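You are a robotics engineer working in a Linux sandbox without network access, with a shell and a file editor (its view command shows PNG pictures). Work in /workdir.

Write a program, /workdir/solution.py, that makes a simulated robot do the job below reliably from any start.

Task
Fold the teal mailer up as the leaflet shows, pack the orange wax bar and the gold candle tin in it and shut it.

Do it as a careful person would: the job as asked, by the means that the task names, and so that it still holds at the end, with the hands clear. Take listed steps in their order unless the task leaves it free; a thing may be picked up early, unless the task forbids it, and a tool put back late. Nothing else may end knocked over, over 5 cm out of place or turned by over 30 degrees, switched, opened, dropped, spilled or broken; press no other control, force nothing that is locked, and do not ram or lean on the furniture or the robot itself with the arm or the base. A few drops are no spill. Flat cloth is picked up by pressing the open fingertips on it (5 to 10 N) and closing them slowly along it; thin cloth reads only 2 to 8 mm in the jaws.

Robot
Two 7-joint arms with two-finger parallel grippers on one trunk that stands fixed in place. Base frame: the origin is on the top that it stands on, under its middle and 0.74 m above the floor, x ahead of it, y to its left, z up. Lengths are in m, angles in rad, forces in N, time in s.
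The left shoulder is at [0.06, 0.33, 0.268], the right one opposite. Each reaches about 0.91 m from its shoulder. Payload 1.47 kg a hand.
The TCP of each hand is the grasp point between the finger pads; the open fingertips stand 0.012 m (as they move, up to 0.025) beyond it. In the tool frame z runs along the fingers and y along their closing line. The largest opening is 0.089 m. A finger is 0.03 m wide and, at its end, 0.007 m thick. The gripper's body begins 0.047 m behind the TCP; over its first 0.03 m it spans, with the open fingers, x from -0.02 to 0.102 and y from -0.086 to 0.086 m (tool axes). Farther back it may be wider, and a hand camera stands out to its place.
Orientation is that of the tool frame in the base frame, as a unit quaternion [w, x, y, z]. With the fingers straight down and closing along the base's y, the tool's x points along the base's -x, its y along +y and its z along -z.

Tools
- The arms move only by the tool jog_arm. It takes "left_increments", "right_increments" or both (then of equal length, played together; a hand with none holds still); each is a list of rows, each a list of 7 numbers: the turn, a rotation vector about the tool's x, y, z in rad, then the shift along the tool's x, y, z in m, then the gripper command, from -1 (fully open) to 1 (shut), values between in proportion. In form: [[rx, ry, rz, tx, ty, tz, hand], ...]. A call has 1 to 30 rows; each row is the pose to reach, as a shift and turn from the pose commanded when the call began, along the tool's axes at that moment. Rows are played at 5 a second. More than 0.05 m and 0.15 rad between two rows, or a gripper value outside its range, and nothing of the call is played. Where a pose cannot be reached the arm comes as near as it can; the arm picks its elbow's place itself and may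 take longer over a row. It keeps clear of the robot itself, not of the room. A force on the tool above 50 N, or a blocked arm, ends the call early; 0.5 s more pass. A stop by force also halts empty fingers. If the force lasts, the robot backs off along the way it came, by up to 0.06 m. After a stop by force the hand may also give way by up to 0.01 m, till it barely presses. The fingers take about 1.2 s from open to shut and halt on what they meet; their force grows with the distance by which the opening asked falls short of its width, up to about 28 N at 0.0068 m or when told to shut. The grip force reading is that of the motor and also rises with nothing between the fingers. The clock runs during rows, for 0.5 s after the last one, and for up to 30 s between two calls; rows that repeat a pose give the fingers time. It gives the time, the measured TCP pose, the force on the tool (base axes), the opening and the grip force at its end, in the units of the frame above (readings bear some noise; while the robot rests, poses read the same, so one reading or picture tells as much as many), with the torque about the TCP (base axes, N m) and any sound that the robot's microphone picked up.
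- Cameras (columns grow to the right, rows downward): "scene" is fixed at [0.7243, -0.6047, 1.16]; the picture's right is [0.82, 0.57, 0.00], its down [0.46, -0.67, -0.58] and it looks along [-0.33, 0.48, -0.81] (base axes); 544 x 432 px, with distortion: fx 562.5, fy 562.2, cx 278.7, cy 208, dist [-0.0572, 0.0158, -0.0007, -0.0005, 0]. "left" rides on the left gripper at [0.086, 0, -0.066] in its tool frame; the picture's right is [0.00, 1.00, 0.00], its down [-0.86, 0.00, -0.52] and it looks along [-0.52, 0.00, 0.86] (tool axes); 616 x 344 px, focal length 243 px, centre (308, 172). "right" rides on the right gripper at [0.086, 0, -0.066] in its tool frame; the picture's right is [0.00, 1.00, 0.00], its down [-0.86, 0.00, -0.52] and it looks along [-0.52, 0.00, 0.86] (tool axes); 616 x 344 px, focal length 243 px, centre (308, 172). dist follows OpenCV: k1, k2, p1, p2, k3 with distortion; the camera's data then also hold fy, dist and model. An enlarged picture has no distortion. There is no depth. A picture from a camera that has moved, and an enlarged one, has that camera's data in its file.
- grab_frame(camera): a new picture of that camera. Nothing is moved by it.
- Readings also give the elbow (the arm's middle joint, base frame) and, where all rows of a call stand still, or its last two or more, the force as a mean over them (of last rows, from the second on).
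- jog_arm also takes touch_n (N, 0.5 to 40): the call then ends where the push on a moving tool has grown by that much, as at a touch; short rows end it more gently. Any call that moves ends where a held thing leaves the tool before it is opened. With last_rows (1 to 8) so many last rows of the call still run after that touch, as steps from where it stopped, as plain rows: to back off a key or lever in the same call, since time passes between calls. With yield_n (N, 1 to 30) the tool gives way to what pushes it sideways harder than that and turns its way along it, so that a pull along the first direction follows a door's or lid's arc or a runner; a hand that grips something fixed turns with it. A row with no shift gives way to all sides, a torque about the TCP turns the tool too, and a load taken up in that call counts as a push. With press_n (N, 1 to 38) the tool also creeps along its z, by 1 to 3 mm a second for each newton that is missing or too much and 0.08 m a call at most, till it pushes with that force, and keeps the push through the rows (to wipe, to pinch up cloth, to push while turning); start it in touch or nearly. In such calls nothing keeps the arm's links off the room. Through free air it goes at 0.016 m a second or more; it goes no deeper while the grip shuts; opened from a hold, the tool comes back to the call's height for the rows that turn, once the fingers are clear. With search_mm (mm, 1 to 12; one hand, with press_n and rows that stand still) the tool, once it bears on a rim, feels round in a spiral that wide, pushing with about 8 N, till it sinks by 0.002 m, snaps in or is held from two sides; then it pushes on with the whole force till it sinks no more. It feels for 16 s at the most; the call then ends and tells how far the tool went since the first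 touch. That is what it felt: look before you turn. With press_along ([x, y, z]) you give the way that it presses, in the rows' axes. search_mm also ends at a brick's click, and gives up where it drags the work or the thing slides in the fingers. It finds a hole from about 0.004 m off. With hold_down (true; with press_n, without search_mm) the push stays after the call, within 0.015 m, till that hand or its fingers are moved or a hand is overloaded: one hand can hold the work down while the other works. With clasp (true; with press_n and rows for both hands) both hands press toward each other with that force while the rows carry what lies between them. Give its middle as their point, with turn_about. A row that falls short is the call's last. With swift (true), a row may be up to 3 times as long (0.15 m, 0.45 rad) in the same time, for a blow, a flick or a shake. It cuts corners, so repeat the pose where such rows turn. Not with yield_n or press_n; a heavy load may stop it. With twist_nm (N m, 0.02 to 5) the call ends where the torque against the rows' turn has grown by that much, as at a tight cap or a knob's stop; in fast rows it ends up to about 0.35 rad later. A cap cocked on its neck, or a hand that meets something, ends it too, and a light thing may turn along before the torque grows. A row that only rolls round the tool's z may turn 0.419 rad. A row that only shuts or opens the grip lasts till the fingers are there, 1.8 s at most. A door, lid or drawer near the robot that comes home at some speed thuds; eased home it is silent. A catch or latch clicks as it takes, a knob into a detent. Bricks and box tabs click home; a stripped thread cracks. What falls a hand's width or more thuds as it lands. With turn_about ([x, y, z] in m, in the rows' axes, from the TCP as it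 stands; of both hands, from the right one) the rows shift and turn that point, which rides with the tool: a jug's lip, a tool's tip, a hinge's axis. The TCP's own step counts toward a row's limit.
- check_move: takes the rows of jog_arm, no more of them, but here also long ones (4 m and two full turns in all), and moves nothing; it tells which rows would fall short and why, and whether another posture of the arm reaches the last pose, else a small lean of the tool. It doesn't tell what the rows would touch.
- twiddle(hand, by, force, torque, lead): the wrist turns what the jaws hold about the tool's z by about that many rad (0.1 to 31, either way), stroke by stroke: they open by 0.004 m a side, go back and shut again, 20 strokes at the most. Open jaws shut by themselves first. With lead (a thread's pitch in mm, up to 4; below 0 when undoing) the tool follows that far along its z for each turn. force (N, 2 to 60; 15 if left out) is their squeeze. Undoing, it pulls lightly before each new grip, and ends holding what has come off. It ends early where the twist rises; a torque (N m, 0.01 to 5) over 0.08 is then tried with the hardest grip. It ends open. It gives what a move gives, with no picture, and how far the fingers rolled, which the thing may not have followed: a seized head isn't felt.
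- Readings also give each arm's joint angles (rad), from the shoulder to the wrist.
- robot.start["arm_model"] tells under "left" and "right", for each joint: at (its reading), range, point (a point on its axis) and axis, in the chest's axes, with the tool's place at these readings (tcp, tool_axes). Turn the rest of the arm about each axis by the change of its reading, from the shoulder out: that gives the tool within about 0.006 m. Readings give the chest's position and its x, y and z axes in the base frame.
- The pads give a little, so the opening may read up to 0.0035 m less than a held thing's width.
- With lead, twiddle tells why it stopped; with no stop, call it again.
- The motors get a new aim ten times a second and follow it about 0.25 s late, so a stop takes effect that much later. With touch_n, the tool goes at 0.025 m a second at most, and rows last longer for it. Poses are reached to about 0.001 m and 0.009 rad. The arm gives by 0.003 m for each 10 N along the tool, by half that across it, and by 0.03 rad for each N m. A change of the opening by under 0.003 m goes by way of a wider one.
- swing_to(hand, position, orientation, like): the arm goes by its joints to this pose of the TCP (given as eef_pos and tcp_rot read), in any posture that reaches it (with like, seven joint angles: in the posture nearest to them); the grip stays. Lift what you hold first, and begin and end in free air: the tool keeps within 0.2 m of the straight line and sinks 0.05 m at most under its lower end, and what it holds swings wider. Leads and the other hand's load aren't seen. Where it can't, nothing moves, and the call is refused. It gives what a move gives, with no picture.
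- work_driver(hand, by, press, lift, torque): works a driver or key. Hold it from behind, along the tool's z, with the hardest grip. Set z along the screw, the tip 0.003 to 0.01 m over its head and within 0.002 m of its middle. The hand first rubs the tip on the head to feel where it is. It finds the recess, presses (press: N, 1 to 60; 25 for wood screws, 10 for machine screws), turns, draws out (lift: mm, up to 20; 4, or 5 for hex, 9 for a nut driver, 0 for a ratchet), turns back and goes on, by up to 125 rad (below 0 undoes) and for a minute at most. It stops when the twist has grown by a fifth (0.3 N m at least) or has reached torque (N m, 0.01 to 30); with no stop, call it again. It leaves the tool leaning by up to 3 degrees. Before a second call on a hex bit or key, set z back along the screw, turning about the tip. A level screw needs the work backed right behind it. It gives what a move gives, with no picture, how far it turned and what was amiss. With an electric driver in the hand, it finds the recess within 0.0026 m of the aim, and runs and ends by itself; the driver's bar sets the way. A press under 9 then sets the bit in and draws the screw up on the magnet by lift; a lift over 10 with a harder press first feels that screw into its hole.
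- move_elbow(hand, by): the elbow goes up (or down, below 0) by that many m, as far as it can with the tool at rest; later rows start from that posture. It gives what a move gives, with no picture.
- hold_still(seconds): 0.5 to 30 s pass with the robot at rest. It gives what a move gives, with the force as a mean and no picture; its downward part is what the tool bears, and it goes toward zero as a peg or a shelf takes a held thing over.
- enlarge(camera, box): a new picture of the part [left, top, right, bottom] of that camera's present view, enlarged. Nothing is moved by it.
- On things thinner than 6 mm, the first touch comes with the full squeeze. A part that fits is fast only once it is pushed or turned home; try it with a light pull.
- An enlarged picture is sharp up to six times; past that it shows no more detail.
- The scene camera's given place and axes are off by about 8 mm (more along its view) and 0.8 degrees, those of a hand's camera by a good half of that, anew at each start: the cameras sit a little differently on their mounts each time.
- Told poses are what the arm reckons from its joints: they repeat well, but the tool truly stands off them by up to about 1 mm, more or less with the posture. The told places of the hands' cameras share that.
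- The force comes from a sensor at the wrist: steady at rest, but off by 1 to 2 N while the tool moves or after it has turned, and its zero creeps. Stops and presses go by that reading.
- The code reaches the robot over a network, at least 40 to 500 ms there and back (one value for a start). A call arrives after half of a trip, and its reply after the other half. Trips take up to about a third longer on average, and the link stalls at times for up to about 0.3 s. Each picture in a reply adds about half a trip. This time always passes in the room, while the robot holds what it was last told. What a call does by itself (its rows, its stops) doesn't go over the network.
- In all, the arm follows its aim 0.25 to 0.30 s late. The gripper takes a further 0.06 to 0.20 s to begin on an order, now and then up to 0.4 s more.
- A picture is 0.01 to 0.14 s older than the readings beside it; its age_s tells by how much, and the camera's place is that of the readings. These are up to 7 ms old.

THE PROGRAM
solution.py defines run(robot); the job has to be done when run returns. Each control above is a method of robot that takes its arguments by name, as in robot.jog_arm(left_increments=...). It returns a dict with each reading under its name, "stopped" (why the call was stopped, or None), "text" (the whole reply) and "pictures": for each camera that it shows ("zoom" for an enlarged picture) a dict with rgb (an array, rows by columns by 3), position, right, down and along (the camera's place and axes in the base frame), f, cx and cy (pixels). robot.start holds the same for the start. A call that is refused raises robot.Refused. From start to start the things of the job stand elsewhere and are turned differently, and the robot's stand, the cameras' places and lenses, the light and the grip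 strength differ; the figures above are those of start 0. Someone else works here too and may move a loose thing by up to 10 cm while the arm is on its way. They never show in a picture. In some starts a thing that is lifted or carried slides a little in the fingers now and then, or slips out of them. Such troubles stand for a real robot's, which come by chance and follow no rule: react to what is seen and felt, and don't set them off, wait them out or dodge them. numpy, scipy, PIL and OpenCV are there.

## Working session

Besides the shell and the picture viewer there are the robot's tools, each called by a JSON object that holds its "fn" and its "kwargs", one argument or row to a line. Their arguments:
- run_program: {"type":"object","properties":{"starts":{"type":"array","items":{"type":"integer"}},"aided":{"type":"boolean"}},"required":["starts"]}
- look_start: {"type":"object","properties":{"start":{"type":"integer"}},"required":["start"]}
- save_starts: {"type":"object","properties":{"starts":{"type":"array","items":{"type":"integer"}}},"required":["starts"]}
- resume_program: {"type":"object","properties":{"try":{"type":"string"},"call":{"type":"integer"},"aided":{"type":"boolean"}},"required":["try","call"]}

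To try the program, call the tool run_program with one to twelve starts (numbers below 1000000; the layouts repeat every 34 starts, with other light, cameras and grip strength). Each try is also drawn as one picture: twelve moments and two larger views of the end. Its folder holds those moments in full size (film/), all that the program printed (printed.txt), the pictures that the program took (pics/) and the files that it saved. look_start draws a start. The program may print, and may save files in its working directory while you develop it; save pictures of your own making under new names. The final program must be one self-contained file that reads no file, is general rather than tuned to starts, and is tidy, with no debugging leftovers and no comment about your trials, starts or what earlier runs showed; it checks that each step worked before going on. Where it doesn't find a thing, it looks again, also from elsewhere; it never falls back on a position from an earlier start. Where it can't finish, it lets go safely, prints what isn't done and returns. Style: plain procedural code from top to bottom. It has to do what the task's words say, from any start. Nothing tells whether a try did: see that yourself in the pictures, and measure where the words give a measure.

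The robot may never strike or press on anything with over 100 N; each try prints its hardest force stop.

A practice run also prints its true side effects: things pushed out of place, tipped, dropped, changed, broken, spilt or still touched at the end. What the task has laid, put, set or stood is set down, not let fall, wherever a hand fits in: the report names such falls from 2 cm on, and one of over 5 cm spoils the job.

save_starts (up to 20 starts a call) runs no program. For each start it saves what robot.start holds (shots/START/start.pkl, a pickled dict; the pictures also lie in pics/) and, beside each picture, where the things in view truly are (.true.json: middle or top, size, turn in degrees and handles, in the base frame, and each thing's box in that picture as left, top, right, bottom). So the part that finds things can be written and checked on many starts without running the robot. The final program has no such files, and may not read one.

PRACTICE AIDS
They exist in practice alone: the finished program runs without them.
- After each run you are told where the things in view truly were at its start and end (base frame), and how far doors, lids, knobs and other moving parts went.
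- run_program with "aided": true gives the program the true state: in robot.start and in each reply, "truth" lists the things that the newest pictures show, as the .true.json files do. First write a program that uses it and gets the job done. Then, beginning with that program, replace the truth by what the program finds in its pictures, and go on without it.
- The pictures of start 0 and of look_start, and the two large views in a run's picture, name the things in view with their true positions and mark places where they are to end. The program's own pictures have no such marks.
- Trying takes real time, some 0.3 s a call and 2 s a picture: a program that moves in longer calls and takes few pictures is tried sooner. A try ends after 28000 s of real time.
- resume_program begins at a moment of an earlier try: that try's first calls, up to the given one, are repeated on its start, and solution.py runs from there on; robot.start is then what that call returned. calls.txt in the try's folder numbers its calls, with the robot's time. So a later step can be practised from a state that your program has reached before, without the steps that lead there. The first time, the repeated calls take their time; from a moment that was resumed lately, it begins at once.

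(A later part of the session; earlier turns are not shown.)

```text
truly, parts that move: teal mailer right front ear turns from 90 (shut) to 0 (open) degrees: -0 at the start, -12.8 to 148.4 on the way, 89.5 at the end; teal mailer front wall turns from 90 (shut) to 0 (open) degrees: 0 at the start, 0 to 141.1 on the way, 89.1 at the end; teal mailer right outer wall turns from 90 (shut) to 0 (open) degrees: -0 at the start, -0 to 90.5 on the way, 89.6 at the end; teal mailer right wall top turns from 90 (shut) to 0 (open) degrees: 0 at the start, 0 to 98.1 on the way, 92.5 at the end; teal mailer right inner wall turns from 90 (shut) to 0 (open) degrees: 0 at the start, 0 to 109.6 on the way, 86.8 at the end; teal mailer left front ear turns from 90 (shut) to 0 (open) degrees: -0 at the start, -12.8 to 149.8 on the way, 89.5 at the end; teal mailer right back ear turns from 90 (shut) to 0 (open) degrees: 0 at the start, -27.4 to 153.1 on the way, 89.5 at the end; teal mailer left outer wall turns from 90 (shut) to 0 (open) degrees: 0 at the start, 0 to 90.4 on the way, 89.6 at the end

start 229: the program ran to its end; ended at 665 s after 331 calls; force stops 0; side effects: none; picture: runs/076_start229/film.png
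truly, at the start (base frame, m): teal mailer middle [0.262, -0.112, 0.002], turned 101.0 degrees; orange wax bar middle [0.284, 0.213, 0.009], turned 96.0 degrees; teal mailer inside top [0.258, -0.112, 0.003], turned 101.0 degrees; gold candle tin middle [0.365, 0.219, 0.01], turned 85.0 degrees; teal mailer left front ear middle [0.371, -0.212, 0.002], turned to -0.0 degrees (shut 90.0, open 0.0); teal mailer front wall middle [0.348, -0.094, 0.002], turned to 0.0 degrees (shut 90.0, open 0.0); teal mailer left outer wall middle [0.288, -0.239, 0.002], turned to 0.0 degrees (shut 90.0, open 0.0); teal mailer left wall top middle [0.295, -0.273, 0.002], turned to 0.0 degrees (shut 90.0, open 0.0); teal mailer left inner wall middle [0.302, -0.307, 0.002], turned to 0.0 degrees (shut 90.0, open 0.0); teal mailer right front ear middle [0.324, 0.023, 0.002], turned to -0.0 degrees (shut 90.0, open 0.0); teal mailer left back ear middle [0.201, -0.246, 0.002], turned to 0.0 degrees (shut 90.0, open 0.0); teal mailer right inner wall middle [0.223, 0.084, 0.002], turned to 0.0 degrees (shut 90.0, open 0.0); teal mailer back wall middle [0.176, -0.129, 0.002], turned to -0.0 degrees (shut 90.0, open 0.0); teal mailer right wall top middle [0.23, 0.05, 0.002], turned to 0.0 degrees (shut 90.0, open 0.0); teal mailer right outer wall middle [0.237, 0.016, 0.002], turned to -0.0 degrees (shut 90.0, open 0.0); teal mailer left lid wing middle [0.113, -0.254, 0.002], turned to 0.0 degrees (shut 90.0, open 0.0)
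truly, at the end (base frame, m): teal mailer right wall top middle [0.351, 0.056, 0.064], turned to 92.6 degrees (shut 90.0, open 0.0); teal mailer left wall top middle [0.348, -0.135, 0.064], turned to 92.1 degrees (shut 90.0, open 0.0); teal mailer right outer wall middle [0.351, 0.059, 0.033], turned to 89.6 degrees (shut 90.0, open 0.0); teal mailer right lid wing middle [0.35, 0.047, 0.039], turned to 91.3 degrees (shut 90.0, open 0.0); teal mailer left outer wall middle [0.348, -0.138, 0.033], turned to 89.6 degrees (shut 90.0, open 0.0); teal mailer right inner wall middle [0.35, 0.052, 0.033], turned to 86.8 degrees (shut 90.0, open 0.0); teal mailer left lid wing middle [0.348, -0.126, 0.039], turned to 89.7 degrees (shut 90.0, open 0.0); teal mailer left inner wall middle [0.348, -0.131, 0.033], turned to 87.3 degrees (shut 90.0, open 0.0); teal mailer lid middle [0.349, -0.039, 0.062], turned to 91.2 degrees (shut 90.0, open 0.0); teal mailer front wall middle [0.406, -0.04, 0.033], turned to 89.1 degrees (shut 90.0, open 0.0); teal mailer back wall middle [0.294, -0.039, 0.033], turned to 91.2 degrees (shut 90.0, open 0.0); thumb nut middle [0.293, -0.515, 0.008], turned -90.0 degrees; vent pipe middle [0.208, -0.522, 0.039], turned -90.0 degrees; pipe rack middle [0.208, -0.55, 0.01], turned 90.0 degrees; vent pipe middle [0.208, -0.578, 0.039], turned -90.0 degrees
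truly, parts that move: teal mailer left front ear turns from 90 (shut) to 0 (open) degrees: -0 at the start, -20.6 to 151.1 on the way, 89.5 at the end; teal mailer front wall turns from 90 (shut) to 0 (open) degrees: 0 at the start, 0 to 144 on the way, 89.1 at the end; teal mailer left outer wall turns from 90 (shut) to 0 (open) degrees: 0 at the start, 0 to 90.3 on the way, 89.6 at the end; teal mailer left wall top turns from 90 (shut) to 0 (open) degrees: 0 at the start, 0 to 97.1 on the way, 92.1 at the end; teal mailer left inner wall turns from 90 (shut) to 0 (open) degrees: 0 at the start, 0 to 109.6 on the way, 87.3 at the end; teal mailer right front ear turns from 90 (shut) to 0 (open) degrees: -0 at the start, -20.6 to 150.8 on the way, 89.5 at the end; teal mailer left back ear turns from 90 (shut) to 0 (open) degrees: 0 at the start, -28.1 to 144.6 on the way, 89.5 at the end; teal mailer right inner wall turns from 90 (shut) to 0 (open) degrees: 0 at the start, 0 to 109.4 on the way, 86.8 at the end

start 230: the program ran to its end; ended at 533 s after 313 calls; force stops 0; side effects: none; picture: runs/076_start230/film.png
truly, at the start (base frame, m): teal mailer middle [0.24, -0.143, 0.002], turned 61.0 degrees; orange wax bar middle [0.299, 0.142, 0.009], turned -161.0 degrees; teal mailer inside top [0.237, -0.141, 0.003], turned 61.0 degrees; gold candle tin middle [0.085, 0.177, 0.01], turned -107.0 degrees; teal mailer front wall middle [0.317, -0.185, 0.002], turned to 0.0 degrees (shut 90.0, open 0.0); teal mailer right front ear middle [0.374, -0.08, 0.002], turned to -0.0 degrees (shut 90.0, open 0.0); teal mailer left front ear middle [0.258, -0.29, 0.002], turned to -0.0 degrees (shut 90.0, open 0.0); teal mailer right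 inner wall middle [0.337, 0.031, 0.002], turned to 0.0 degrees (shut 90.0, open 0.0); teal mailer right outer wall middle [0.303, -0.029, 0.002], turned to -0.0 degrees (shut 90.0, open 0.0); teal mailer left outer wall middle [0.177, -0.257, 0.002], turned to 0.0 degrees (shut 90.0, open 0.0); teal mailer right wall top middle [0.32, 0.001, 0.002], turned to 0.0 degrees (shut 90.0, open 0.0); teal mailer left wall top middle [0.16, -0.287, 0.002], turned to 0.0 degrees (shut 90.0, open 0.0); teal mailer back wall middle [0.163, -0.1, 0.002], turned to -0.0 degrees (shut 90.0, open 0.0); teal mailer left inner wall middle [0.144, -0.317, 0.002], turned to 0.0 degrees (shut 90.0, open 0.0); teal mailer right back ear middle [0.223, 0.004, 0.002], turned to 0.0 degrees (shut 90.0, open 0.0); teal mailer left back ear middle [0.106, -0.206, 0.002], turned to 0.0 degrees (shut 90.0, open 0.0)
truly, at the end (base frame, m): teal mailer right wall top middle [0.346, 0.056, 0.064], turned to 92.5 degrees (shut 90.0, open 0.0); teal mailer left wall top middle [0.342, -0.134, 0.064], turned to 92.2 degrees (shut 90.0, open 0.0); teal mailer right outer wall middle [0.346, 0.059, 0.033], turned to 89.6 degrees (shut 90.0, open 0.0); teal mailer right lid wing middle [0.345, 0.048, 0.039], turned to 89.0 degrees (shut 90.0, open 0.0); teal mailer right inner wall middle [0.346, 0.052, 0.033], turned to 86.9 degrees (shut 90.0, open 0.0); teal mailer left outer wall middle [0.342, -0.138, 0.033], turned to 89.6 degrees (shut 90.0, open 0.0); teal mailer left lid wing middle [0.341, -0.126, 0.039], turned to 91.0 degrees (shut 90.0, open 0.0); teal mailer left inner wall middle [0.342, -0.131, 0.033], turned to 87.1 degrees (shut 90.0, open 0.0); teal mailer lid middle [0.344,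 -0.039, 0.062], turned to 91.2 degrees (shut 90.0, open 0.0); teal mailer front wall middle [0.401, -0.04, 0.033], turned to 89.2 degrees (shut 90.0, open 0.0); teal mailer back wall middle [0.288, -0.038, 0.033], turned to 91.2 degrees (shut 90.0, open 0.0); thumb nut middle [0.293, -0.515, 0.008], turned -90.0 degrees; vent pipe middle [0.208, -0.522, 0.039], turned -90.0 degrees; pipe rack middle [0.208, -0.55, 0.01], turned 90.0 degrees
truly, parts that move: teal mailer front wall turns from 90 (shut) to 0 (open) degrees: 0 at the start, 0 to 142.5 on the way, 89.2 at the end; teal mailer right front ear turns from 90 (shut) to 0 (open) degrees: -0 at the start, -16.6 to 149.3 on the way, 89.5 at the end; teal mailer left front ear turns from 90 (shut) to 0 (open) degrees: -0 at the start, -16.6 to 147.9 on the way, 89.5 at the end; teal mailer right inner wall turns from 90 (shut) to 0 (open) degrees: 0 at the start, 0 to 109.8 on the way, 86.9 at the end; teal mailer right outer wall turns from 90 (shut) to 0 (open) degrees: -0 at the start, -0.1 to 90.4 on the way, 89.6 at the end; teal mailer left outer wall turns from 90 (shut) to 0 (open) degrees: 0 at the start, 0 to 90.4 on the way, 89.6 at the end; teal mailer right wall top turns from 90 (shut) to 0 (open) degrees: 0 at the start, 0 to 98.6 on the way, 92.5 at the end; teal mailer left wall top turns from 90 (shut) to 0 (open) degrees: 0 at the start, 0 to 98.9 on the way, 92.2 at the end

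start 231: the program ran to its end; ended at 615 s after 326 calls; force stops 0; side effects: none; picture: runs/076_start231/film.png
truly, at the start (base frame, m): teal mailer middle [0.219, -0.096, 0.002], turned 100.0 degrees; orange wax bar middle [0.063, 0.193, 0.009], turned 125.0 degrees; teal mailer inside top [0.216, -0.097, 0.003], turned 100.0 degrees; gold candle tin middle [0.238, 0.314, 0.01], turned 44.0 degrees; teal mailer front wall middle [0.306, -0.081, 0.002], turned to 0.0 degrees (shut 90.0, open 0.0); teal mailer right front ear middle [0.284, 0.037, 0.002], turned to -0.0 degrees (shut 90.0, open 0.0); teal mailer left front ear middle [0.326, -0.2, 0.002], turned to -0.0 degrees (shut 90.0, open 0.0); teal mailer right outer wall middle [0.197, 0.032, 0.002], turned to -0.0 degrees (shut 90.0, open 0.0); teal mailer left outer wall middle [0.242, -0.225, 0.002], turned to 0.0 degrees (shut 90.0, open 0.0); teal mailer right wall top middle [0.191, 0.066, 0.002], turned to 0.0 degrees (shut 90.0, open 0.0); teal mailer left wall top middle [0.248, -0.259, 0.002], turned to 0.0 degrees (shut 90.0, open 0.0); teal mailer right inner wall middle [0.185, 0.1, 0.002], turned to 0.0 degrees (shut 90.0, open 0.0); teal mailer back wall middle [0.133, -0.112, 0.002], turned to -0.0 degrees (shut 90.0, open 0.0); teal mailer left inner wall middle [0.254, -0.293, 0.002], turned to 0.0 degrees (shut 90.0, open 0.0); teal mailer right back ear middle [0.113, 0.007, 0.002], turned to 0.0 degrees (shut 90.0, open 0.0); teal mailer left back ear middle [0.155, -0.23, 0.002], turned to 0.0 degrees (shut 90.0, open 0.0)
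truly, at the end (base frame, m): teal mailer right wall top middle [0.346, 0.059, 0.064], turned to 92.7 degrees (shut 90.0, open 0.0); teal mailer left wall top middle [0.342, -0.131, 0.064], turned to 92.6 degrees (shut 90.0, open 0.0); teal mailer right outer wall middle [0.347, 0.062, 0.033], turned to 89.6 degrees (shut 90.0, open 0.0); teal mailer left outer wall middle [0.341, -0.135, 0.033], turned to 89.6 degrees (shut 90.0, open 0.0); teal mailer right lid wing middle [0.345, 0.051, 0.039], turned to 89.0 degrees (shut 90.0, open 0.0); teal mailer left lid wing middle [0.341, -0.123, 0.039], turned to 89.5 degrees (shut 90.0, open 0.0); teal mailer right inner wall middle [0.346, 0.055, 0.033], turned to 86.7 degrees (shut 90.0, open 0.0); teal mailer left inner wall middle [0.342, -0.128, 0.033], turned to 86.7 degrees (shut 90.0, open 0.0); teal mailer lid middle [0.344, -0.036, 0.062], turned to 91.2 degrees (shut 90.0, open 0.0); teal mailer front wall middle [0.401, -0.038, 0.033], turned to 89.1 degrees (shut 90.0, open 0.0); teal mailer back wall middle [0.288, -0.035, 0.033], turned to 91.2 degrees (shut 90.0, open 0.0); thumb nut middle [0.293, -0.515, 0.008], turned -90.0 degrees; vent pipe middle [0.208, -0.522, 0.039], turned -90.0 degrees; pipe rack middle [0.208, -0.55, 0.01], turned 90.0 degrees; vent pipe middle [0.208, -0.578, 0.039], turned -90.0 degrees
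truly, parts that move: teal mailer front wall turns from 90 (shut) to 0 (open) degrees: 0 at the start, 0 to 139.9 on the way, 89.1 at the end; teal mailer right front ear turns from 90 (shut) to 0 (open) degrees: -0 at the start, -10.3 to 150.1 on the way, 89.5 at the end; teal mailer left front ear turns from 90 (shut) to 0 (open) degrees: -0 at the start, -10.3 to 146.3 on the way, 89.5 at the end; teal mailer right outer wall turns from 90 (shut) to 0 (open) degrees: -0 at the start, -0.1 to 90.4 on the way, 89.6 at the end; teal mailer left outer wall turns from 90 (shut) to 0 (open) degrees: 0 at the start, 0 to 90.3 on the way, 89.6 at the end; teal mailer right wall top turns from 90 (shut) to 0 (open) degrees: 0 at the start, 0 to 98.2 on the way, 92.7 at the end; teal mailer left wall top turns from 90 (shut) to 0 (open) degrees: 0 at the start, 0 to 97.6 on the way, 92.6 at the end; teal mailer right inner wall turns from 90 (shut) to 0 (open) degrees: 0 at the start, 0 to 109.5 on the way, 86.7 at the end

start 232: the program ran to its end; ended at 560 s after 372 calls; force stops 0; side effects: post melts was dropped, not set down; orange wax bar was let fall 6 cm into its place; picture: runs/076_start232/film.png
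truly, at the start (base frame, m): teal mailer middle [0.162, 0.003, 0.002], turned 55.0 degrees; orange wax bar middle [0.171, 0.291, 0.009], turned -64.0 degrees; teal mailer inside top [0.159, 0.006, 0.003], turned 55.0 degrees; gold candle tin middle [0.312, 0.304, 0.01], turned 88.0 degrees; teal mailer right front ear middle [0.301, 0.053, 0.002], turned to -0.0 degrees (shut 90.0, open 0.0); teal mailer right inner wall middle [0.275, 0.167, 0.002], turned to 0.0 degrees (shut 90.0, open 0.0); teal mailer right wall top middle [0.256, 0.139, 0.002], turned to 0.0 degrees (shut 90.0, open 0.0); teal mailer front wall middle [0.234, -0.046, 0.002], turned to 0.0 degrees (shut 90.0, open 0.0); teal mailer right outer wall middle [0.236, 0.11, 0.002], turned to -0.0 degrees (shut 90.0, open 0.0); teal mailer right back ear middle [0.159, 0.151, 0.002], turned to 0.0 degrees (shut 90.0, open 0.0); teal mailer right lid wing middle [0.081, 0.194, 0.002], turned to 0.0 degrees (shut 90.0, open 0.0); teal mailer left front ear middle [0.165, -0.144, 0.002], turned to -0.0 degrees (shut 90.0, open 0.0)
truly, at the end (base frame, m): teal mailer middle [0.283, -0.154, 0.002], turned 90.0 degrees; orange wax bar middle [0.291, -0.087, 0.012], turned 1.0 degrees; teal mailer inside top [0.279, -0.154, 0.003], turned 90.0 degrees; gold candle tin middle [0.287, -0.132, 0.022], turned 155.0 degrees; teal mailer tuck flap middle [0.221, -0.154, 0.202], turned to 1.3 degrees (shut 90.0, open 0.0); teal mailer left lid wing middle [0.221, -0.264, 0.12], turned to 0.1 degrees (shut 90.0, open 0.0); teal mailer left wall top middle [0.283, -0.249, 0.064], turned to 92.9 degrees (shut 90.0, open 0.0); teal mailer lid middle [0.221, -0.154, 0.119], turned to 3.2 degrees (shut 90.0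, open 0.0); teal mailer left outer wall middle [0.283, -0.252, 0.033], turned to 89.6 degrees (shut 90.0, open 0.0); teal mailer left inner wall middle [0.283, -0.245, 0.033], turned to 86.5 degrees (shut 90.0, open 0.0); teal mailer front wall middle [0.34, -0.154, 0.033], turned to 89.7 degrees (shut 90.0, open 0.0); teal mailer left back ear middle [0.249, -0.249, 0.033], turned to 89.5 degrees (shut 90.0, open 0.0); teal mailer right lid wing middle [0.222, -0.043, 0.12], turned to 1.0 degrees (shut 90.0, open 0.0); teal mailer back wall middle [0.224, -0.154, 0.033], turned to 85.8 degrees (shut 90.0, open 0.0); teal mailer right wall top middle [0.284, -0.059, 0.064], turned to 93.0 degrees (shut 90.0, open 0.0); teal mailer right inner wall middle [0.284, -0.062, 0.033], turned to 86.3 degrees (shut 90.0, open 0.0)
truly, parts that move: teal mailer right front ear turns from 90 (shut) to 0 (open) degrees: -0 at the start, -17.9 to 148.6 on the way, 89.5 at the end; teal mailer right inner wall turns from 90 (shut) to 0 (open) degrees: 0 at the start, 0 to 108.7 on the way, 86.3 at the end; teal mailer right wall top turns from 90 (shut) to 0 (open) degrees: 0 at the start, 0 to 98 on the way, 93 at the end; teal mailer front wall turns from 90 (shut) to 0 (open) degrees: 0 at the start, 0 to 143 on the way, 89.7 at the end; teal mailer right outer wall turns from 90 (shut) to 0 (open) degrees: -0 at the start, -0.1 to 90.4 on the way, 89.6 at the end; teal mailer right back ear turns from 90 (shut) to 0 (open) degrees: 0 at the start, -27.8 to 153.2 on the way, 89.5 at the end; teal mailer right lid wing turns from 90 (shut) to 0 (open) degrees: 0 at the start, -1.3 to 1.2 on the way, 1 at the end; teal mailer left front ear turns from 90 (shut) to 0 (open) degrees: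 -0 at the start, -17.9 to 149.1 on the way, 89.5 at the end
Trouble in packing the wax bar and the candle tin: the candle tin was not found
Trouble in packing the wax bar and the candle tin: the candle tin was not found
Trouble in packing the wax bar and the candle tin: the candle tin was not found

start 233: the program ran to its end; ended at 556 s after 332 calls; force stops 0; side effects: none; picture: runs/076_start233/film.png
truly, at the start (base frame, m): teal mailer middle [0.226, -0.002, 0.002], turned 58.0 degrees; orange wax bar middle [0.216, 0.284, 0.009], turned 167.0 degrees; teal mailer inside top [0.222, 0.0, 0.003], turned 58.0 degrees; gold candle tin middle [0.279, 0.361, 0.01], turned -87.0 degrees; teal mailer right front ear middle [0.363, 0.053, 0.002], turned to -0.0 degrees (shut 90.0, open 0.0); teal mailer right outer wall middle [0.295, 0.107, 0.002], turned to -0.0 degrees (shut 90.0, open 0.0); teal mailer front wall middle [0.3, -0.049, 0.002], turned to 0.0 degrees (shut 90.0, open 0.0); teal mailer right wall top middle [0.314, 0.137, 0.002], turned to 0.0 degrees (shut 90.0, open 0.0); teal mailer right inner wall middle [0.332, 0.166, 0.002], turned to 0.0 degrees (shut 90.0, open 0.0); teal mailer right back ear middle [0.217, 0.145, 0.002], turned to 0.0 degrees (shut 90.0, open 0.0); teal mailer back wall middle [0.151, 0.045, 0.002], turned to -0.0 degrees (shut 90.0, open 0.0); teal mailer left front ear middle [0.235, -0.15, 0.002], turned to -0.0 degrees (shut 90.0, open 0.0); teal mailer left outer wall middle [0.156, -0.112, 0.002], turned to 0.0 degrees (shut 90.0, open 0.0); teal mailer right lid wing middle [0.137, 0.184, 0.002], turned to 0.0 degrees (shut 90.0, open 0.0)
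truly, at the end (base frame, m): teal mailer right wall top middle [0.297, 0.06, 0.065], turned to 89.9 degrees (shut 90.0, open 0.0); teal mailer left wall top middle [0.293, -0.131, 0.064], turned to 91.4 degrees (shut 90.0, open 0.0); teal mailer right outer wall middle [0.297, 0.063, 0.033], turned to 89.6 degrees (shut 90.0, open 0.0); teal mailer right lid wing middle [0.296, 0.052, 0.039], turned to 90.0 degrees (shut 90.0, open 0.0); teal mailer right inner wall middle [0.297, 0.056, 0.034], turned to 89.4 degrees (shut 90.0, open 0.0); teal mailer left outer wall middle [0.293, -0.134, 0.033], turned to 89.6 degrees (shut 90.0, open 0.0); teal mailer left lid wing middle [0.293, -0.123, 0.039], turned to 89.0 degrees (shut 90.0, open 0.0); teal mailer left inner wall middle [0.293, -0.127, 0.033], turned to 87.9 degrees (shut 90.0, open 0.0); teal mailer lid middle [0.295, -0.035, 0.062], turned to 91.2 degrees (shut 90.0, open 0.0); teal mailer front wall middle [0.352, -0.037, 0.033], turned to 89.1 degrees (shut 90.0, open 0.0); teal mailer back wall middle [0.239, -0.034, 0.033], turned to 91.2 degrees (shut 90.0, open 0.0); thumb nut middle [0.243, -0.465, 0.008], turned -90.0 degrees; vent pipe middle [0.158, -0.472, 0.039], turned -90.0 degrees; pipe rack middle [0.158, -0.5, 0.01], turned 90.0 degrees; vent pipe middle [0.158, -0.528, 0.039], turned -90.0 degrees
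truly, parts that move: teal mailer right front ear turns from 90 (shut) to 0 (open) degrees: -0 at the start, -20.1 to 149.9 on the way, 89.5 at the end; teal mailer right outer wall turns from 90 (shut) to 0 (open) degrees: -0 at the start, -0.1 to 90.4 on the way, 89.6 at the end; teal mailer front wall turns from 90 (shut) to 0 (open) degrees: 0 at the start, 0 to 143.8 on the way, 89.1 at the end; teal mailer right wall top turns from 90 (shut) to 0 (open) degrees: 0 at the start, 0 to 93.2 on the way, 89.9 at the end; teal mailer right inner wall turns from 90 (shut) to 0 (open) degrees: 0 at the start, 0 to 109.2 on the way, 89.4 at the end; teal mailer right back ear turns from 90 (shut) to 0 (open) degrees: 0 at the start, -27.8 to 157.6 on the way, 89.5 at the end; teal mailer back wall turns from 90 (shut) to 0 (open) degrees: -0 at the start, -1.3 to 147.8 on the way, 91.2 at the end; teal mailer left front ear turns from 90 (shut) to 0 (open) degrees: -0 at the start, -20.1 to 149.2 on the way, 89.5 at the end

start 234: the program ran to its end; ended at 579 s after 339 calls; force stops 0; side effects: none; picture: runs/076_start234/film.png
truly, at the start (base frame, m): teal mailer middle [0.166, -0.05, 0.002], turned 74.0 degrees; orange wax bar middle [0.007, 0.215, 0.009], turned 141.0 degrees; teal mailer inside top [0.162, -0.048, 0.003], turned 74.0 degrees; gold candle tin middle [0.298, 0.222, 0.01], turned 6.0 degrees; teal mailer right front ear middle [0.282, 0.041, 0.002], turned to -0.0 degrees (shut 90.0, open 0.0); teal mailer front wall middle [0.25, -0.074, 0.002], turned to 0.0 degrees (shut 90.0, open 0.0); teal mailer left front ear middle [0.215, -0.189, 0.002], turned to -0.0 degrees (shut 90.0, open 0.0); teal mailer right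 outer wall middle [0.202, 0.075, 0.002], turned to -0.0 degrees (shut 90.0, open 0.0); teal mailer right wall top middle [0.212, 0.109, 0.002], turned to 0.0 degrees (shut 90.0, open 0.0); teal mailer right inner wall middle [0.221, 0.142, 0.002], turned to 0.0 degrees (shut 90.0, open 0.0); teal mailer left outer wall middle [0.129, -0.174, 0.002], turned to 0.0 degrees (shut 90.0, open 0.0)
truly, at the end (base frame, m): teal mailer right wall top middle [0.298, 0.058, 0.064], turned to 92.5 degrees (shut 90.0, open 0.0); teal mailer left wall top middle [0.3, -0.132, 0.064], turned to 92.5 degrees (shut 90.0, open 0.0); teal mailer right outer wall middle [0.298, 0.062, 0.033], turned to 89.6 degrees (shut 90.0, open 0.0); teal mailer right lid wing middle [0.297, 0.051, 0.039], turned to 89.0 degrees (shut 90.0, open 0.0); teal mailer left outer wall middle [0.3, -0.135, 0.033], turned to 89.6 degrees (shut 90.0, open 0.0); teal mailer left lid wing middle [0.299, -0.124, 0.039], turned to 89.0 degrees (shut 90.0, open 0.0); teal mailer right inner wall middle [0.298, 0.055, 0.033], turned to 86.8 degrees (shut 90.0, open 0.0); teal mailer left inner wall middle [0.3, -0.128, 0.033], turned to 86.8 degrees (shut 90.0, open 0.0); teal mailer lid middle [0.299, -0.037, 0.062], turned to 91.5 degrees (shut 90.0, open 0.0); teal mailer front wall middle [0.356, -0.036, 0.033], turned to 89.5 degrees (shut 90.0, open 0.0); teal mailer back wall middle [0.243, -0.037, 0.033], turned to 90.9 degrees (shut 90.0, open 0.0); thumb nut middle [0.243, -0.465, 0.008], turned -90.0 degrees; vent pipe middle [0.158, -0.472, 0.039], turned -90.0 degrees; pipe rack middle [0.158, -0.5, 0.01], turned 90.0 degrees; vent pipe middle [0.158, -0.528, 0.039], turned -90.0 degrees
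truly, parts that move: teal mailer right front ear turns from 90 (shut) to 0 (open) degrees: -0 at the start, -11.3 to 151.5 on the way, 89.5 at the end; teal mailer front wall turns from 90 (shut) to 0 (open) degrees: 0 at the start, 0 to 140.4 on the way, 89.5 at the end; teal mailer left front ear turns from 90 (shut) to 0 (open) degrees: -0 at the start, -11.3 to 150.8 on the way, 89.5 at the end; teal mailer right outer wall turns from 90 (shut) to 0 (open) degrees: -0 at the start, -0 to 90.5 on the way, 89.6 at the end; teal mailer right wall top turns from 90 (shut) to 0 (open) degrees: 0 at the start, 0 to 97.4 on the way, 92.5 at the end; teal mailer right inner wall turns from 90 (shut) to 0 (open) degrees: 0 at the start, 0 to 109.1 on the way, 86.8 at the end; teal mailer left outer wall turns from 90 (shut) to 0 (open) degrees: 0 at the start, 0 to 90.4 on the way, 89.6 at the end; teal mailer left wall top turns from 90 (shut) to 0 (open) degrees: 0 at the start, 0 to 98.5 on the way, 92.5 at the end

start 235: the program ran to its end; ended at 505 s after 311 calls; force stops 0; side effects: none; picture: runs/076_start235/film.png
truly, at the start (base frame, m): teal mailer middle [0.233, -0.036, 0.002], turned 73.0 degrees; orange wax bar middle [0.159, 0.237, 0.009], turned 5.0 degrees; teal mailer inside top [0.229, -0.035, 0.003], turned 73.0 degrees; gold candle tin middle [0.295, 0.328, 0.01], turned -140.0 degrees; teal mailer front wall middle [0.317, -0.062, 0.002], turned to 0.0 degrees (shut 90.0, open 0.0); teal mailer right front ear middle [0.351, 0.053, 0.002], turned to -0.0 degrees (shut 90.0, open 0.0); teal mailer left front ear middle [0.28, -0.177, 0.002], turned to -0.0 degrees (shut 90.0, open 0.0); teal mailer right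 outer wall middle [0.271, 0.088, 0.002], turned to -0.0 degrees (shut 90.0, open 0.0); teal mailer right wall top middle [0.281, 0.121, 0.002], turned to 0.0 degrees (shut 90.0, open 0.0); teal mailer right inner wall middle [0.291, 0.154, 0.002], turned to 0.0 degrees (shut 90.0, open 0.0); teal mailer left outer wall middle [0.194, -0.161, 0.002], turned to 0.0 degrees (shut 90.0, open 0.0); teal mailer left wall top middle [0.184, -0.194, 0.002], turned to 0.0 degrees (shut 90.0, open 0.0); teal mailer back wall middle [0.149, -0.01, 0.002], turned to -0.0 degrees (shut 90.0, open 0.0); teal mailer right back ear middle [0.185, 0.104, 0.002], turned to 0.0 degrees (shut 90.0, open 0.0); teal mailer left inner wall middle [0.174, -0.227, 0.002], turned to 0.0 degrees (shut 90.0, open 0.0); teal mailer left back ear middle [0.115, -0.125, 0.002], turned to 0.0 degrees (shut 90.0, open 0.0)
truly, at the end (base frame, m): teal mailer middle [0.335, -0.157, 0.002], turned 90.0 degrees; orange wax bar middle [0.126, 0.309, 0.009], turned 10.0 degrees; teal mailer inside top [0.331, -0.157, 0.003], turned 90.0 degrees; gold candle tin middle [0.295, 0.328, 0.01], turned -140.0 degrees; teal mailer tuck flap middle [0.276, -0.158, 0.202], turned to 1.4 degrees (shut 90.0, open 0.0); teal mailer right lid wing middle [0.275, -0.047, 0.12], turned to 1.2 degrees (shut 90.0, open 0.0); teal mailer right wall top middle [0.335, -0.062, 0.064], turned to 92.8 degrees (shut 90.0, open 0.0); teal mailer lid middle [0.275, -0.158, 0.119], turned to 4.4 degrees (shut 90.0, open 0.0); teal mailer right outer wall middle [0.335, -0.059, 0.033], turned to 89.6 degrees (shut 90.0, open 0.0); teal mailer front wall middle [0.392, -0.157, 0.033], turned to 89.6 degrees (shut 90.0, open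 0.0)
truly, parts that move: teal mailer front wall turns from 90 (shut) to 0 (open) degrees: 0 at the start, 0 to 141 on the way, 89.6 at the end; teal mailer right front ear turns from 90 (shut) to 0 (open) degrees: -0 at the start, -12.5 to 151.5 on the way, 89.5 at the end; teal mailer left front ear turns from 90 (shut) to 0 (open) degrees: -0 at the start, -12.5 to 149.4 on the way, 89.5 at the end; teal mailer right outer wall turns from 90 (shut) to 0 (open) degrees: -0 at the start, -0.1 to 90.4 on the way, 89.6 at the end; teal mailer right wall top turns from 90 (shut) to 0 (open) degrees: 0 at the start, 0 to 98.7 on the way, 92.8 at the end; teal mailer right inner wall turns from 90 (shut) to 0 (open) degrees: 0 at the start, 0 to 109.7 on the way, 86.6 at the end; teal mailer left outer wall turns from 90 (shut) to 0 (open) degrees: 0 at the start, 0 to 90.4 on the way, 89.6 at the end; teal mailer left wall top turns from 90 (shut) to 0 (open) degrees: 0 at the start, 0 to 99.3 on the way, 92.6 at the end
Trouble in packing the wax bar and the candle tin: a move keeps falling short
Trouble in packing the wax bar and the candle tin: a move keeps falling short
The right hand could not draw back: a move keeps falling short
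Trouble in packing the wax bar and the candle tin: a move keeps falling short
The right hand could not draw back: a move keeps falling short

start 236: the program ran to its end; ended at 537 s after 298 calls; force stops 0; side effects: none; picture: runs/076_start236/film.png
truly, at the start (base frame, m): teal mailer middle [0.269, -0.121, 0.002], turned 91.0 degrees; orange wax bar middle [0.12, 0.139, 0.009], turned 64.0 degrees; teal mailer inside top [0.265, -0.121, 0.003], turned 91.0 degrees; gold candle tin middle [0.326, 0.192, 0.01], turned -53.0 degrees; teal mailer left front ear middle [0.358, -0.239, 0.002], turned to -0.0 degrees (shut 90.0, open 0.0); teal mailer right inner wall middle [0.267, 0.079, 0.002], turned to 0.0 degrees (shut 90.0, open 0.0); teal mailer right front ear middle [0.354, 0.001, 0.002], turned to -0.0 degrees (shut 90.0, open 0.0); teal mailer right wall top middle [0.267, 0.044, 0.002], turned to 0.0 degrees (shut 90.0, open 0.0); teal mailer front wall middle [0.357, -0.119, 0.002], turned to 0.0 degrees (shut 90.0, open 0.0); teal mailer right outer wall middle [0.268, 0.009, 0.002], turned to -0.0 degrees (shut 90.0, open 0.0); teal mailer left wall top middle [0.272, -0.285, 0.002], turned to 0.0 degrees (shut 90.0, open 0.0); teal mailer left inner wall middle [0.272, -0.32, 0.002], turned to 0.0 degrees (shut 90.0, open 0.0); teal mailer left outer wall middle [0.271, -0.251, 0.002], turned to 0.0 degrees (shut 90.0, open 0.0); teal mailer right back ear middle [0.181, -0.002, 0.002], turned to 0.0 degrees (shut 90.0, open 0.0); thumb nut middle [0.293, -0.515, 0.008], turned -90.0 degrees; teal mailer left back ear middle [0.184, -0.242, 0.002], turned to 0.0 degrees (shut 90.0, open 0.0)
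truly, at the end (base frame, m): teal mailer middle [0.34, -0.036, 0.002], turned 89.0 degrees; teal mailer right wall top middle [0.341, 0.06, 0.064], turned to 92.5 degrees (shut 90.0, open 0.0); teal mailer left wall top middle [0.338, -0.131, 0.064], turned to 92.5 degrees (shut 90.0, open 0.0); teal mailer right outer wall middle [0.341, 0.063, 0.033], turned to 89.6 degrees (shut 90.0, open 0.0); teal mailer right lid wing middle [0.34, 0.051, 0.039], turned to 90.8 degrees (shut 90.0, open 0.0); teal mailer left outer wall middle [0.338, -0.134, 0.033], turned to 89.6 degrees (shut 90.0, open 0.0); teal mailer right inner wall middle [0.341, 0.056, 0.033], turned to 86.8 degrees (shut 90.0, open 0.0); teal mailer left lid wing middle [0.337, -0.123, 0.039], turned to 89.0 degrees (shut 90.0, open 0.0); teal mailer left inner wall middle [0.338, -0.127, 0.033], turned to 86.8 degrees (shut 90.0, open 0.0); teal mailer lid middle [0.339, -0.036, 0.062], turned to 91.2 degrees (shut 90.0, open 0.0); teal mailer front wall middle [0.397, -0.037, 0.033], turned to 89.1 degrees (shut 90.0, open 0.0); teal mailer back wall middle [0.284, -0.035, 0.033], turned to 91.2 degrees (shut 90.0, open 0.0); thumb nut middle [0.293, -0.515, 0.008], turned -90.0 degrees; vent pipe middle [0.208, -0.522, 0.039], turned -90.0 degrees; pipe rack middle [0.208, -0.55, 0.01], turned 90.0 degrees
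truly, parts that move: teal mailer left front ear turns from 90 (shut) to 0 (open) degrees: -0 at the start, -10.6 to 147.5 on the way, 89.5 at the end; teal mailer right inner wall turns from 90 (shut) to 0 (open) degrees: 0 at the start, 0 to 109.5 on the way, 86.8 at the end; teal mailer right front ear turns from 90 (shut) to 0 (open) degrees: -0 at the start, -10.6 to 149.2 on the way, 89.5 at the end; teal mailer right wall top turns from 90 (shut) to 0 (open) degrees: 0 at the start, 0 to 98.7 on the way, 92.5 at the end; teal mailer front wall turns from 90 (shut) to 0 (open) degrees: 0 at the start, 0 to 140 on the way, 89.1 at the end; teal mailer right outer wall turns from 90 (shut) to 0 (open) degrees: -0 at the start, -0.1 to 90.4 on the way, 89.6 at the end; teal mailer left wall top turns from 90 (shut) to 0 (open) degrees: 0 at the start, 0 to 98.9 on the way, 92.5 at the end; teal mailer left inner wall turns from 90 (shut) to 0 (open) degrees: 0 at the start, 0 to 108.6 on the way, 86.8 at the end

start 237: the program ran to its end; ended at 570 s after 326 calls; force stops 0; side effects: none; picture: runs/076_start237/film.png
truly, at the start (base frame, m): teal mailer middle [0.192, -0.083, 0.002], turned 90.0 degrees; orange wax bar middle [0.051, 0.126, 0.009], turned 146.0 degrees; teal mailer inside top [0.188, -0.083, 0.003], turned 90.0 degrees; gold candle tin middle [0.226, 0.35, 0.01], turned -33.0 degrees; teal mailer front wall middle [0.28, -0.084, 0.002], turned to 0.0 degrees (shut 90.0, open 0.0); teal mailer right front ear middle [0.28, 0.036, 0.002], turned to -0.0 degrees (shut 90.0, open 0.0); teal mailer left front ear middle [0.278, -0.204, 0.002], turned to -0.0 degrees (shut 90.0, open 0.0); teal mailer right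 outer wall middle [0.193, 0.047, 0.002], turned to -0.0 degrees (shut 90.0, open 0.0); teal mailer right wall top middle [0.193, 0.081, 0.002], turned to 0.0 degrees (shut 90.0, open 0.0); teal mailer left outer wall middle [0.191, -0.213, 0.002], turned to 0.0 degrees (shut 90.0, open 0.0); teal mailer right inner wall middle [0.193, 0.116, 0.002], turned to 0.0 degrees (shut 90.0, open 0.0); teal mailer left wall top middle [0.191, -0.248, 0.002], turned to 0.0 degrees (shut 90.0, open 0.0); teal mailer back wall middle [0.104, -0.083, 0.002], turned to -0.0 degrees (shut 90.0, open 0.0); teal mailer right back ear middle [0.106, 0.037, 0.002], turned to 0.0 degrees (shut 90.0, open 0.0); teal mailer left inner wall middle [0.191, -0.283, 0.002], turned to 0.0 degrees (shut 90.0, open 0.0)
truly, at the end (base frame, m): teal mailer right wall top middle [0.296, 0.059, 0.064], turned to 92.7 degrees (shut 90.0, open 0.0); teal mailer left wall top middle [0.289, -0.132, 0.064], turned to 92.4 degrees (shut 90.0, open 0.0); teal mailer right outer wall middle [0.296, 0.062, 0.033], turned to 89.6 degrees (shut 90.0, open 0.0); teal mailer right lid wing middle [0.294, 0.051, 0.039], turned to 89.0 degrees (shut 90.0, open 0.0); teal mailer right inner wall middle [0.295, 0.055, 0.033], turned to 86.6 degrees (shut 90.0, open 0.0); teal mailer left outer wall middle [0.289, -0.135, 0.033], turned to 89.6 degrees (shut 90.0, open 0.0); teal mailer left lid wing middle [0.289, -0.124, 0.039], turned to 89.4 degrees (shut 90.0, open 0.0); teal mailer left inner wall middle [0.29, -0.128, 0.033], turned to 86.9 degrees (shut 90.0, open 0.0); teal mailer lid middle [0.292, -0.036, 0.062], turned to 91.2 degrees (shut 90.0, open 0.0); teal mailer front wall middle [0.349,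 -0.038, 0.033], turned to 89.1 degrees (shut 90.0, open 0.0); teal mailer back wall middle [0.237, -0.035, 0.033], turned to 91.2 degrees (shut 90.0, open 0.0); thumb nut middle [0.243, -0.465, 0.008], turned -90.0 degrees; vent pipe middle [0.158, -0.472, 0.039], turned -90.0 degrees; pipe rack middle [0.158, -0.5, 0.01], turned 90.0 degrees; vent pipe middle [0.158, -0.528, 0.039], turned -90.0 degrees
truly, parts that move: teal mailer front wall turns from 90 (shut) to 0 (open) degrees: 0 at the start, 0 to 142.1 on the way, 89.1 at the end; teal mailer right front ear turns from 90 (shut) to 0 (open) degrees: -0 at the start, -14.9 to 149.2 on the way, 89.5 at the end; teal mailer left front ear turns from 90 (shut) to 0 (open) degrees: -0 at the start, -14.9 to 148.7 on the way, 89.5 at the end; teal mailer right outer wall turns from 90 (shut) to 0 (open) degrees: -0 at the start, -0.1 to 90.5 on the way, 89.6 at the end; teal mailer right wall top turns from 90 (shut) to 0 (open) degrees: 0 at the start, 0 to 96.7 on the way, 92.7 at the end; teal mailer left outer wall turns from 90 (shut) to 0 (open) degrees: 0 at the start, -0.1 to 90.4 on the way, 89.6 at the end; teal mailer right inner wall turns from 90 (shut) to 0 (open) degrees: 0 at the start, 0 to 109.8 on the way, 86.6 at the end; teal mailer left wall top turns from 90 (shut) to 0 (open) degrees: 0 at the start, 0 to 97.9 on the way, 92.4 at the end
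```

```bash
cd /workdir && tools/f l 1 | cut -c1-150; grep -h TILT runs/076*/say.txt | tr -s ' \n' ' '
```

```text
19:07:47
#### 076_start226 == END call 341 t-=93 t+=92 lid=91 w-=89 w+=89 tk=88  strokes 6 
33   fit 0.96 (279.9 -153.0 77.7) d(2 -5 0) err(-0.1 -1.0 -0.3) 
TROUBLE RuntimeError('a move ended early: stopped in row 5 (left hand): the force on the tool passed its limit at 50 N (the readings are from after th
#### 076_start227 == END call 313 t-=93 t+=92 lid=91 w-=89 w+=90 tk=88  strokes 3 
#### 076_start228 == END call 336 t-=92 t+=92 lid=91 w-=92 w+=89 tk=88  strokes 5 
#### 076_start229 == END call 331 t-=92 t+=93 lid=91 w-=90 w+=91 tk=88  strokes 4 
235   see candle tin (3,) None true(365 219 10 85)
238 478s set_right L g43.6 | M(337 -159 2 91 0) bar(333 -198 12 -179 0) 
239 479s set_right L g43.6 | bar(326 -192 17 -180 1) 
#### 076_start230 == END call 313 t-=92 t+=92 lid=91 w-=91 w+=89 tk=88  strokes 4 
#### 076_start231 == END call 326 t-=93 t+=93 lid=91 w-=90 w+=89 tk=88  strokes 5 
#### 076_start232 == 7 call 204 t-=93 t+=93 lid=4  strokes 6 FAILED
247   see candle tin (3,) None true(312 304 10 88)
248 414s set_right R e(9 -3 18) g60.7 Fr(3 4 29) | M(275 -13 18 89 10) bar(284 54 17 -1 10) 
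--
252   see candle tin (3,) (312 295 41) true(312 304 10 88)
253 423s set_right R e(4 -3 8) g62.2 Fr(4 -0 12) | M(280 -39 2 91 0) bar(286 27 12 1 0) 
--
294   see candle tin  None true(282 -26 22 155)
TROUBLE RuntimeError('the candle tin was not found')
--
330   see candle tin  None true(287 -131 22 154)
TROUBLE RuntimeError('the candle tin was not found')
--
365   see candle tin  None true(287 -132 22 155)
TROUBLE RuntimeError('the candle tin was not found')
#### 076_start233 == END call 332 t-=91 t+=90 lid=91 w-=89 w+=90 tk=88  strokes 6 
#### 076_start234 == END call 339 t-=92 t+=92 lid=92 w-=89 w+=89 tk=88  strokes 6 
#### 076_start235 == 7 call 203 t-=93 t+=93 lid=4  strokes 6 FAILED
250 442s pick_up R e(-3 -15 22) |  !!["row 1 (row 1: the arm would meet the robot's body; short by 0.013 m and 0.0 rad)"]
TROUBLE RuntimeError('a move keeps falling short')
--
267 463s try_step L e(43 -22 30) |  !!['row 1 (row 1: the arm would meet the other arm; short by 0.028 m and 0.105 rad)']
TROUBLE RuntimeError('a move keeps falling short')
--
293 490s try_step L e(38 -23 70) q(-1.1 -0.3 1.4 1.7 0.5 1.6 1.4) |  !!['row 1 (row 1: the arm would meet the other arm; short by 0.024 m and 0.052 ra
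TROUBLE RuntimeError('a move keeps falling short')
#### 076_start236 == END call 298 t-=92 t+=92 lid=91 w-=89 w+=91 tk=88  strokes 2 
#### 076_start237 == END call 326 t-=92 t+=93 lid=91 w-=89 w+=89 tk=88  strokes 6 
 TILT 39 true 39 TILT 40 true 41 TILT 38 true 38 TILT 38 true 38 TILT 30 true 31 TILT 37 true 38 TILT 39 true 39 TILT 41 true 41 TILT 39 true 40 TILT 36 true 37 TILT 37 true 38 TILT 42 true 42 TILT 38 true 38 
```

```bash
cd /workdir && sed -n '/^== 7/,/TROUBLE/p' runs/076_start232/say.txt | grep -v 'swing_to.*|  $' | sed -n '14,68p' | cut -c1-150
```

```text
219 373s pick_up R |  
220   see wax bar  (168 292 118) true(171 291 9 116)
221 377s pick_up R |  
222 378s feel_to R |  
223 381s pick_up R g42.2 | bar(170 291 9 -34 0) 
224 382s pick_up R e(-1 -0 -3) g42.2 Fr(0 -1 -7) | bar(171 289 35 -34 12) 
225 384s put_in R g42.2 | bar(295 41 37 -1 15) 
226   see wax bar (30,) (233 38 89) true(295 41 37 179)
228   fit 0.91 (283.8 -158.7 89.9) d(1 0 1) err(-0.2 0.3 -0.1) lid=7 back=81 o-=96
229 389s put_in R g42.2 | bar(295 41 88 -1 15) 
230 391s approach R g42.2 | bar(302 -194 85 3 22) 
232   fit 0.81 (282.9 -155.5 90.9) d(-1 3 1) err(-1.1 3.5 0.9) lid=10 back=83 o+=98
233 392s put_in R g42.2 | bar(302 -189 84 4 22) 
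234 394s feel_to R e(0 0 49) g42.2 | bar(302 -189 61 5 24) !!['STOP stopped in row 7 (right hand): the force on the tool changed by as muc']
235 395s put_in R g42.2 | bar(302 -190 89 5 23) 
236 396s approach R g42.2 | bar(302 -190 84 5 23) 
238   fit 0.81 (283.3 -155.5 91.0) d(0 -0 0) err(-0.7 3.5 1.0) lid=10 back=83 o+=98
239 397s put_in R g42.2 |  
240 399s feel_to R e(-0 0 48) g42.2 | M(286 -160 2 91 0) bar(302 -190 59 5 24) !!['STOP stopped in row 7 (right hand): the force on the tool changed b
241 400s put_in R g42.2 | bar(303 -190 89 5 24) 
242 403s put_in R g42.2 | M(274 -19 2 89 0) bar(289 55 88 5 24) 
243 404s feel_to R e(-0 -1 65) g42.2 | M(274 -15 2 89 0) bar(289 55 74 5 24) !!['STOP stopped in row 5 (right hand): the force on the tool changed by 
244 405s put_in R | bar(284 51 12 -1 0) 
245 409s tidy_tray R |  
247   fit 0.21 (273.1 -150.8 91.6) d(-10 5 1) err(-1.9 -136.8 2.6) lid=10 back=83
247   fit 0.91 (274.5 -12.2 88.5) d(1 -2 -1) err(-0.5 1.8 -0.5) fe+=86 lid=7 be+=86 back=85 o+=98
247   see wax bar (3,) (282 56 8) true(284 51 12 179)
247   see candle tin (3,) None true(312 304 10 88)
248 414s set_right R e(9 -3 18) g60.7 Fr(3 4 29) | M(275 -13 18 89 10) bar(284 54 17 -1 10) 
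249 415s feel_to R e(12 -3 42) | M(275 -12 20 89 11) !!['STOP stopped in row 2 (right hand): the force on the tool changed by as muc']
250 419s tidy_tray R | M(275 -15 2 89 0) bar(284 51 12 -1 0) 
252   fit 0.94 (276.5 -11.4 89.2) d(2 1 1) err(1.5 3.6 0.2) front=95 lid=8 back=85 o+=94
252   see wax bar (3,) (283 52 -1) true(284 51 12 179)
252   see candle tin (3,) (312 295 41) true(312 304 10 88)
253 423s set_right R e(4 -3 8) g62.2 Fr(4 -0 12) | M(280 -39 2 91 0) bar(286 27 12 1 0) 
254 424s feel_to R e(1 0 22) g59.6 | M(280 -53 2 92 0) bar(286 15 12 3 0) !!['STOP stopped in row 2 (right hand): the force on the tool changed by as 
255 428s tidy_tray R |  
257   fit 0.88 (280.6 -49.1 92.7) d(4 -38 4) err(0.6 3.9 0.7) front=94 lid=8 back=86
257   see wax bar (3,) (284 17 3) true(286 15 12 3)
257   see candle tin (3,) (312 295 42) true(312 304 10 88)
258 434s pack_goods R |  
260   see candle tin  (314 304 18) true(312 304 10 88)
   grasp left heading -60 lean 12
261 438s pick_up R |  
263 441s pick_up L |  
264 442s pick_up L |  
265 check_move every row is in reach
266 445s pick_up L |  
267   see candle tin  (312 304 6) true(312 304 10 88)
268 447s pick_up L |  
269 448s feel_to L |  
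270 450s pick_up L g54.0 |  
271 452s pick_up L g54.0 | tin(312 304 40 88 0) 
272 454s put_in L g54.0 | tin(277 151 40 151 0) 
273   see candle tin (30,) (271 149 41) true(277 151 40 151)
```

```bash
cd /workdir && sed -n '/^== 7/,/TROUBLE/p' runs/076_start235/say.txt | sed -n '10,46p' | cut -c1-170; echo; grep -B5 -A3 TROUBLE runs/076_start226/say.txt | cut -c1-150; python - <<'E'
import json
for l in map(json.loads,open('runs/076_start226/log.jsonl')):
    if 34<=l['n']<=39: print(l['n'],l['name'],l['r'].get('left_eef_pos'),l['r'].get('left_force'),len(l['args'].get('left_increments',[])),l['args'].get('touch_n'))
E
```

```text
   grasp right heading 4 lean 28
212 392s pick_up L |  
213 394s pick_up swing_to right |  
214 395s pick_up R |  
215 396s pick_up R |  
216 check_move every row is in reach
217 399s pick_up R |  
218   see wax bar  (155 237 5) true(159 237 9 5)
219 401s pick_up R | bar(133 295 9 10 0) 
220 403s feel_to R | bar(126 309 9 10 0) 
221 405s pick_up R |  
222 407s pick_up R |  
223 408s pick_up R |  
224 414s pick_up R |  
225 416s find_goods swing_to left |  
226   see wax bar  (126 309 10) true(126 309 9 10)
226   see candle tin  (294 329 36) true(295 328 10 40)
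   grasp right heading -5 lean 28
227 420s pick_up L |  
228 423s pick_up swing_to right |  
229 425s pick_up R |  
230 427s pick_up R |  
231 check_move right hand would fall short: row 2 (row 2: the arm would meet the robot's body; short by 0.044 m and 0.0 rad; no clear posture reaches the last pose f
232 check_move right hand would fall short: row 2 (row 2: the arm would meet the robot's body; short by 0.021 m and 0.0 rad; no clear posture reaches the last pose f
233 check_move right hand would fall short: row 1, 2 (row 1: the arm would meet the robot's body; short by 0.019 m and 0.017 rad; no clear posture reaches the last p
234 check_move right hand would fall short: row 1, 2 (row 1: the arm would meet the robot's body; short by 0.034 m and 0.017 rad; no clear posture reaches the last p
235 check_move right hand would fall short: row 1, 2 (row 1: the arm would meet the robot's body; short by 0.015 m and 0.0 rad; no clear posture reaches the last pos
236 check_move right hand would fall short: row 2 (row 2: the arm would meet the other arm; short by 0.049 m and 0.0 rad; no clear posture reaches the last pose from
237 check_move right hand would fall short: row 1, 2 (row 1: the arm would meet the robot's body; short by 0.042 m and 0.07 rad; no clear posture reaches the last po
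238 check_move right hand would fall short: row 1, 2 (row 1: the arm would meet the robot's body; short by 0.052 m and 0.07 rad; no clear posture reaches the last po
239 431s pick_up R |  
240   see wax bar  (122 310 10) true(126 309 9 10)
241 433s pick_up R e(-3 -15 22) |  !!["row 1 (row 1: the arm would meet the robot's body; short by 0.013 m and 0.0 rad)"]
242 434s pick_up R e(-3 -15 22) |  !!["row 1 (row 1: the arm would meet the robot's body; short by 0.013 m and 0.0 rad)"]
243 435s pick_up R e(-3 -15 22) |  !!["row 1 (row 1: the arm would meet the robot's body; short by 0.013 m and 0.0 rad)"]
244 436s pick_up R e(-3 -15 22) |  !!["row 1 (row 1: the arm would meet the robot's body; short by 0.013 m and 0.0 rad)"]
245 437s pick_up R e(-3 -15 22) |  !!["row 1 (row 1: the arm would meet the robot's body; short by 0.013 m and 0.0 rad)"]

31 49s drag_to_edge L |  
33   fit 0.96 (279.9 -153.0 77.7) d(2 -5 0) err(-0.1 -1.0 -0.3) 
34 50s drag_to_edge swing_to left |  
35 52s drag_to_edge L |  
36 53s drag_to_edge L |  
TROUBLE RuntimeError('a move ended early: stopped in row 5 (left hand): the force on the tool passed its limit at 50 N (the readings are from after th
41 57s stand_clear L | M(285 -153 2 78 0) 
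42 61s stand_clear L |  
43 62s stand_clear R |  
34 swing_to [0.2477, -0.1531, 0.1154] [-0.1, -0.1, -0.3] 0 None
35 jog_arm [0.2487, -0.153, 0.0382] [-0.2, -0.1, 0.1] 2 None
36 jog_arm [0.2485, -0.1532, 0.0279] [-0.8, 1.8, 4.6] 5 None
37 jog_arm [0.2612, -0.153, 0.0282] [0.2, 0.3, 0.3] 21 22
38 grab_frame None None 0 None
39 grab_frame None None 0 None
```

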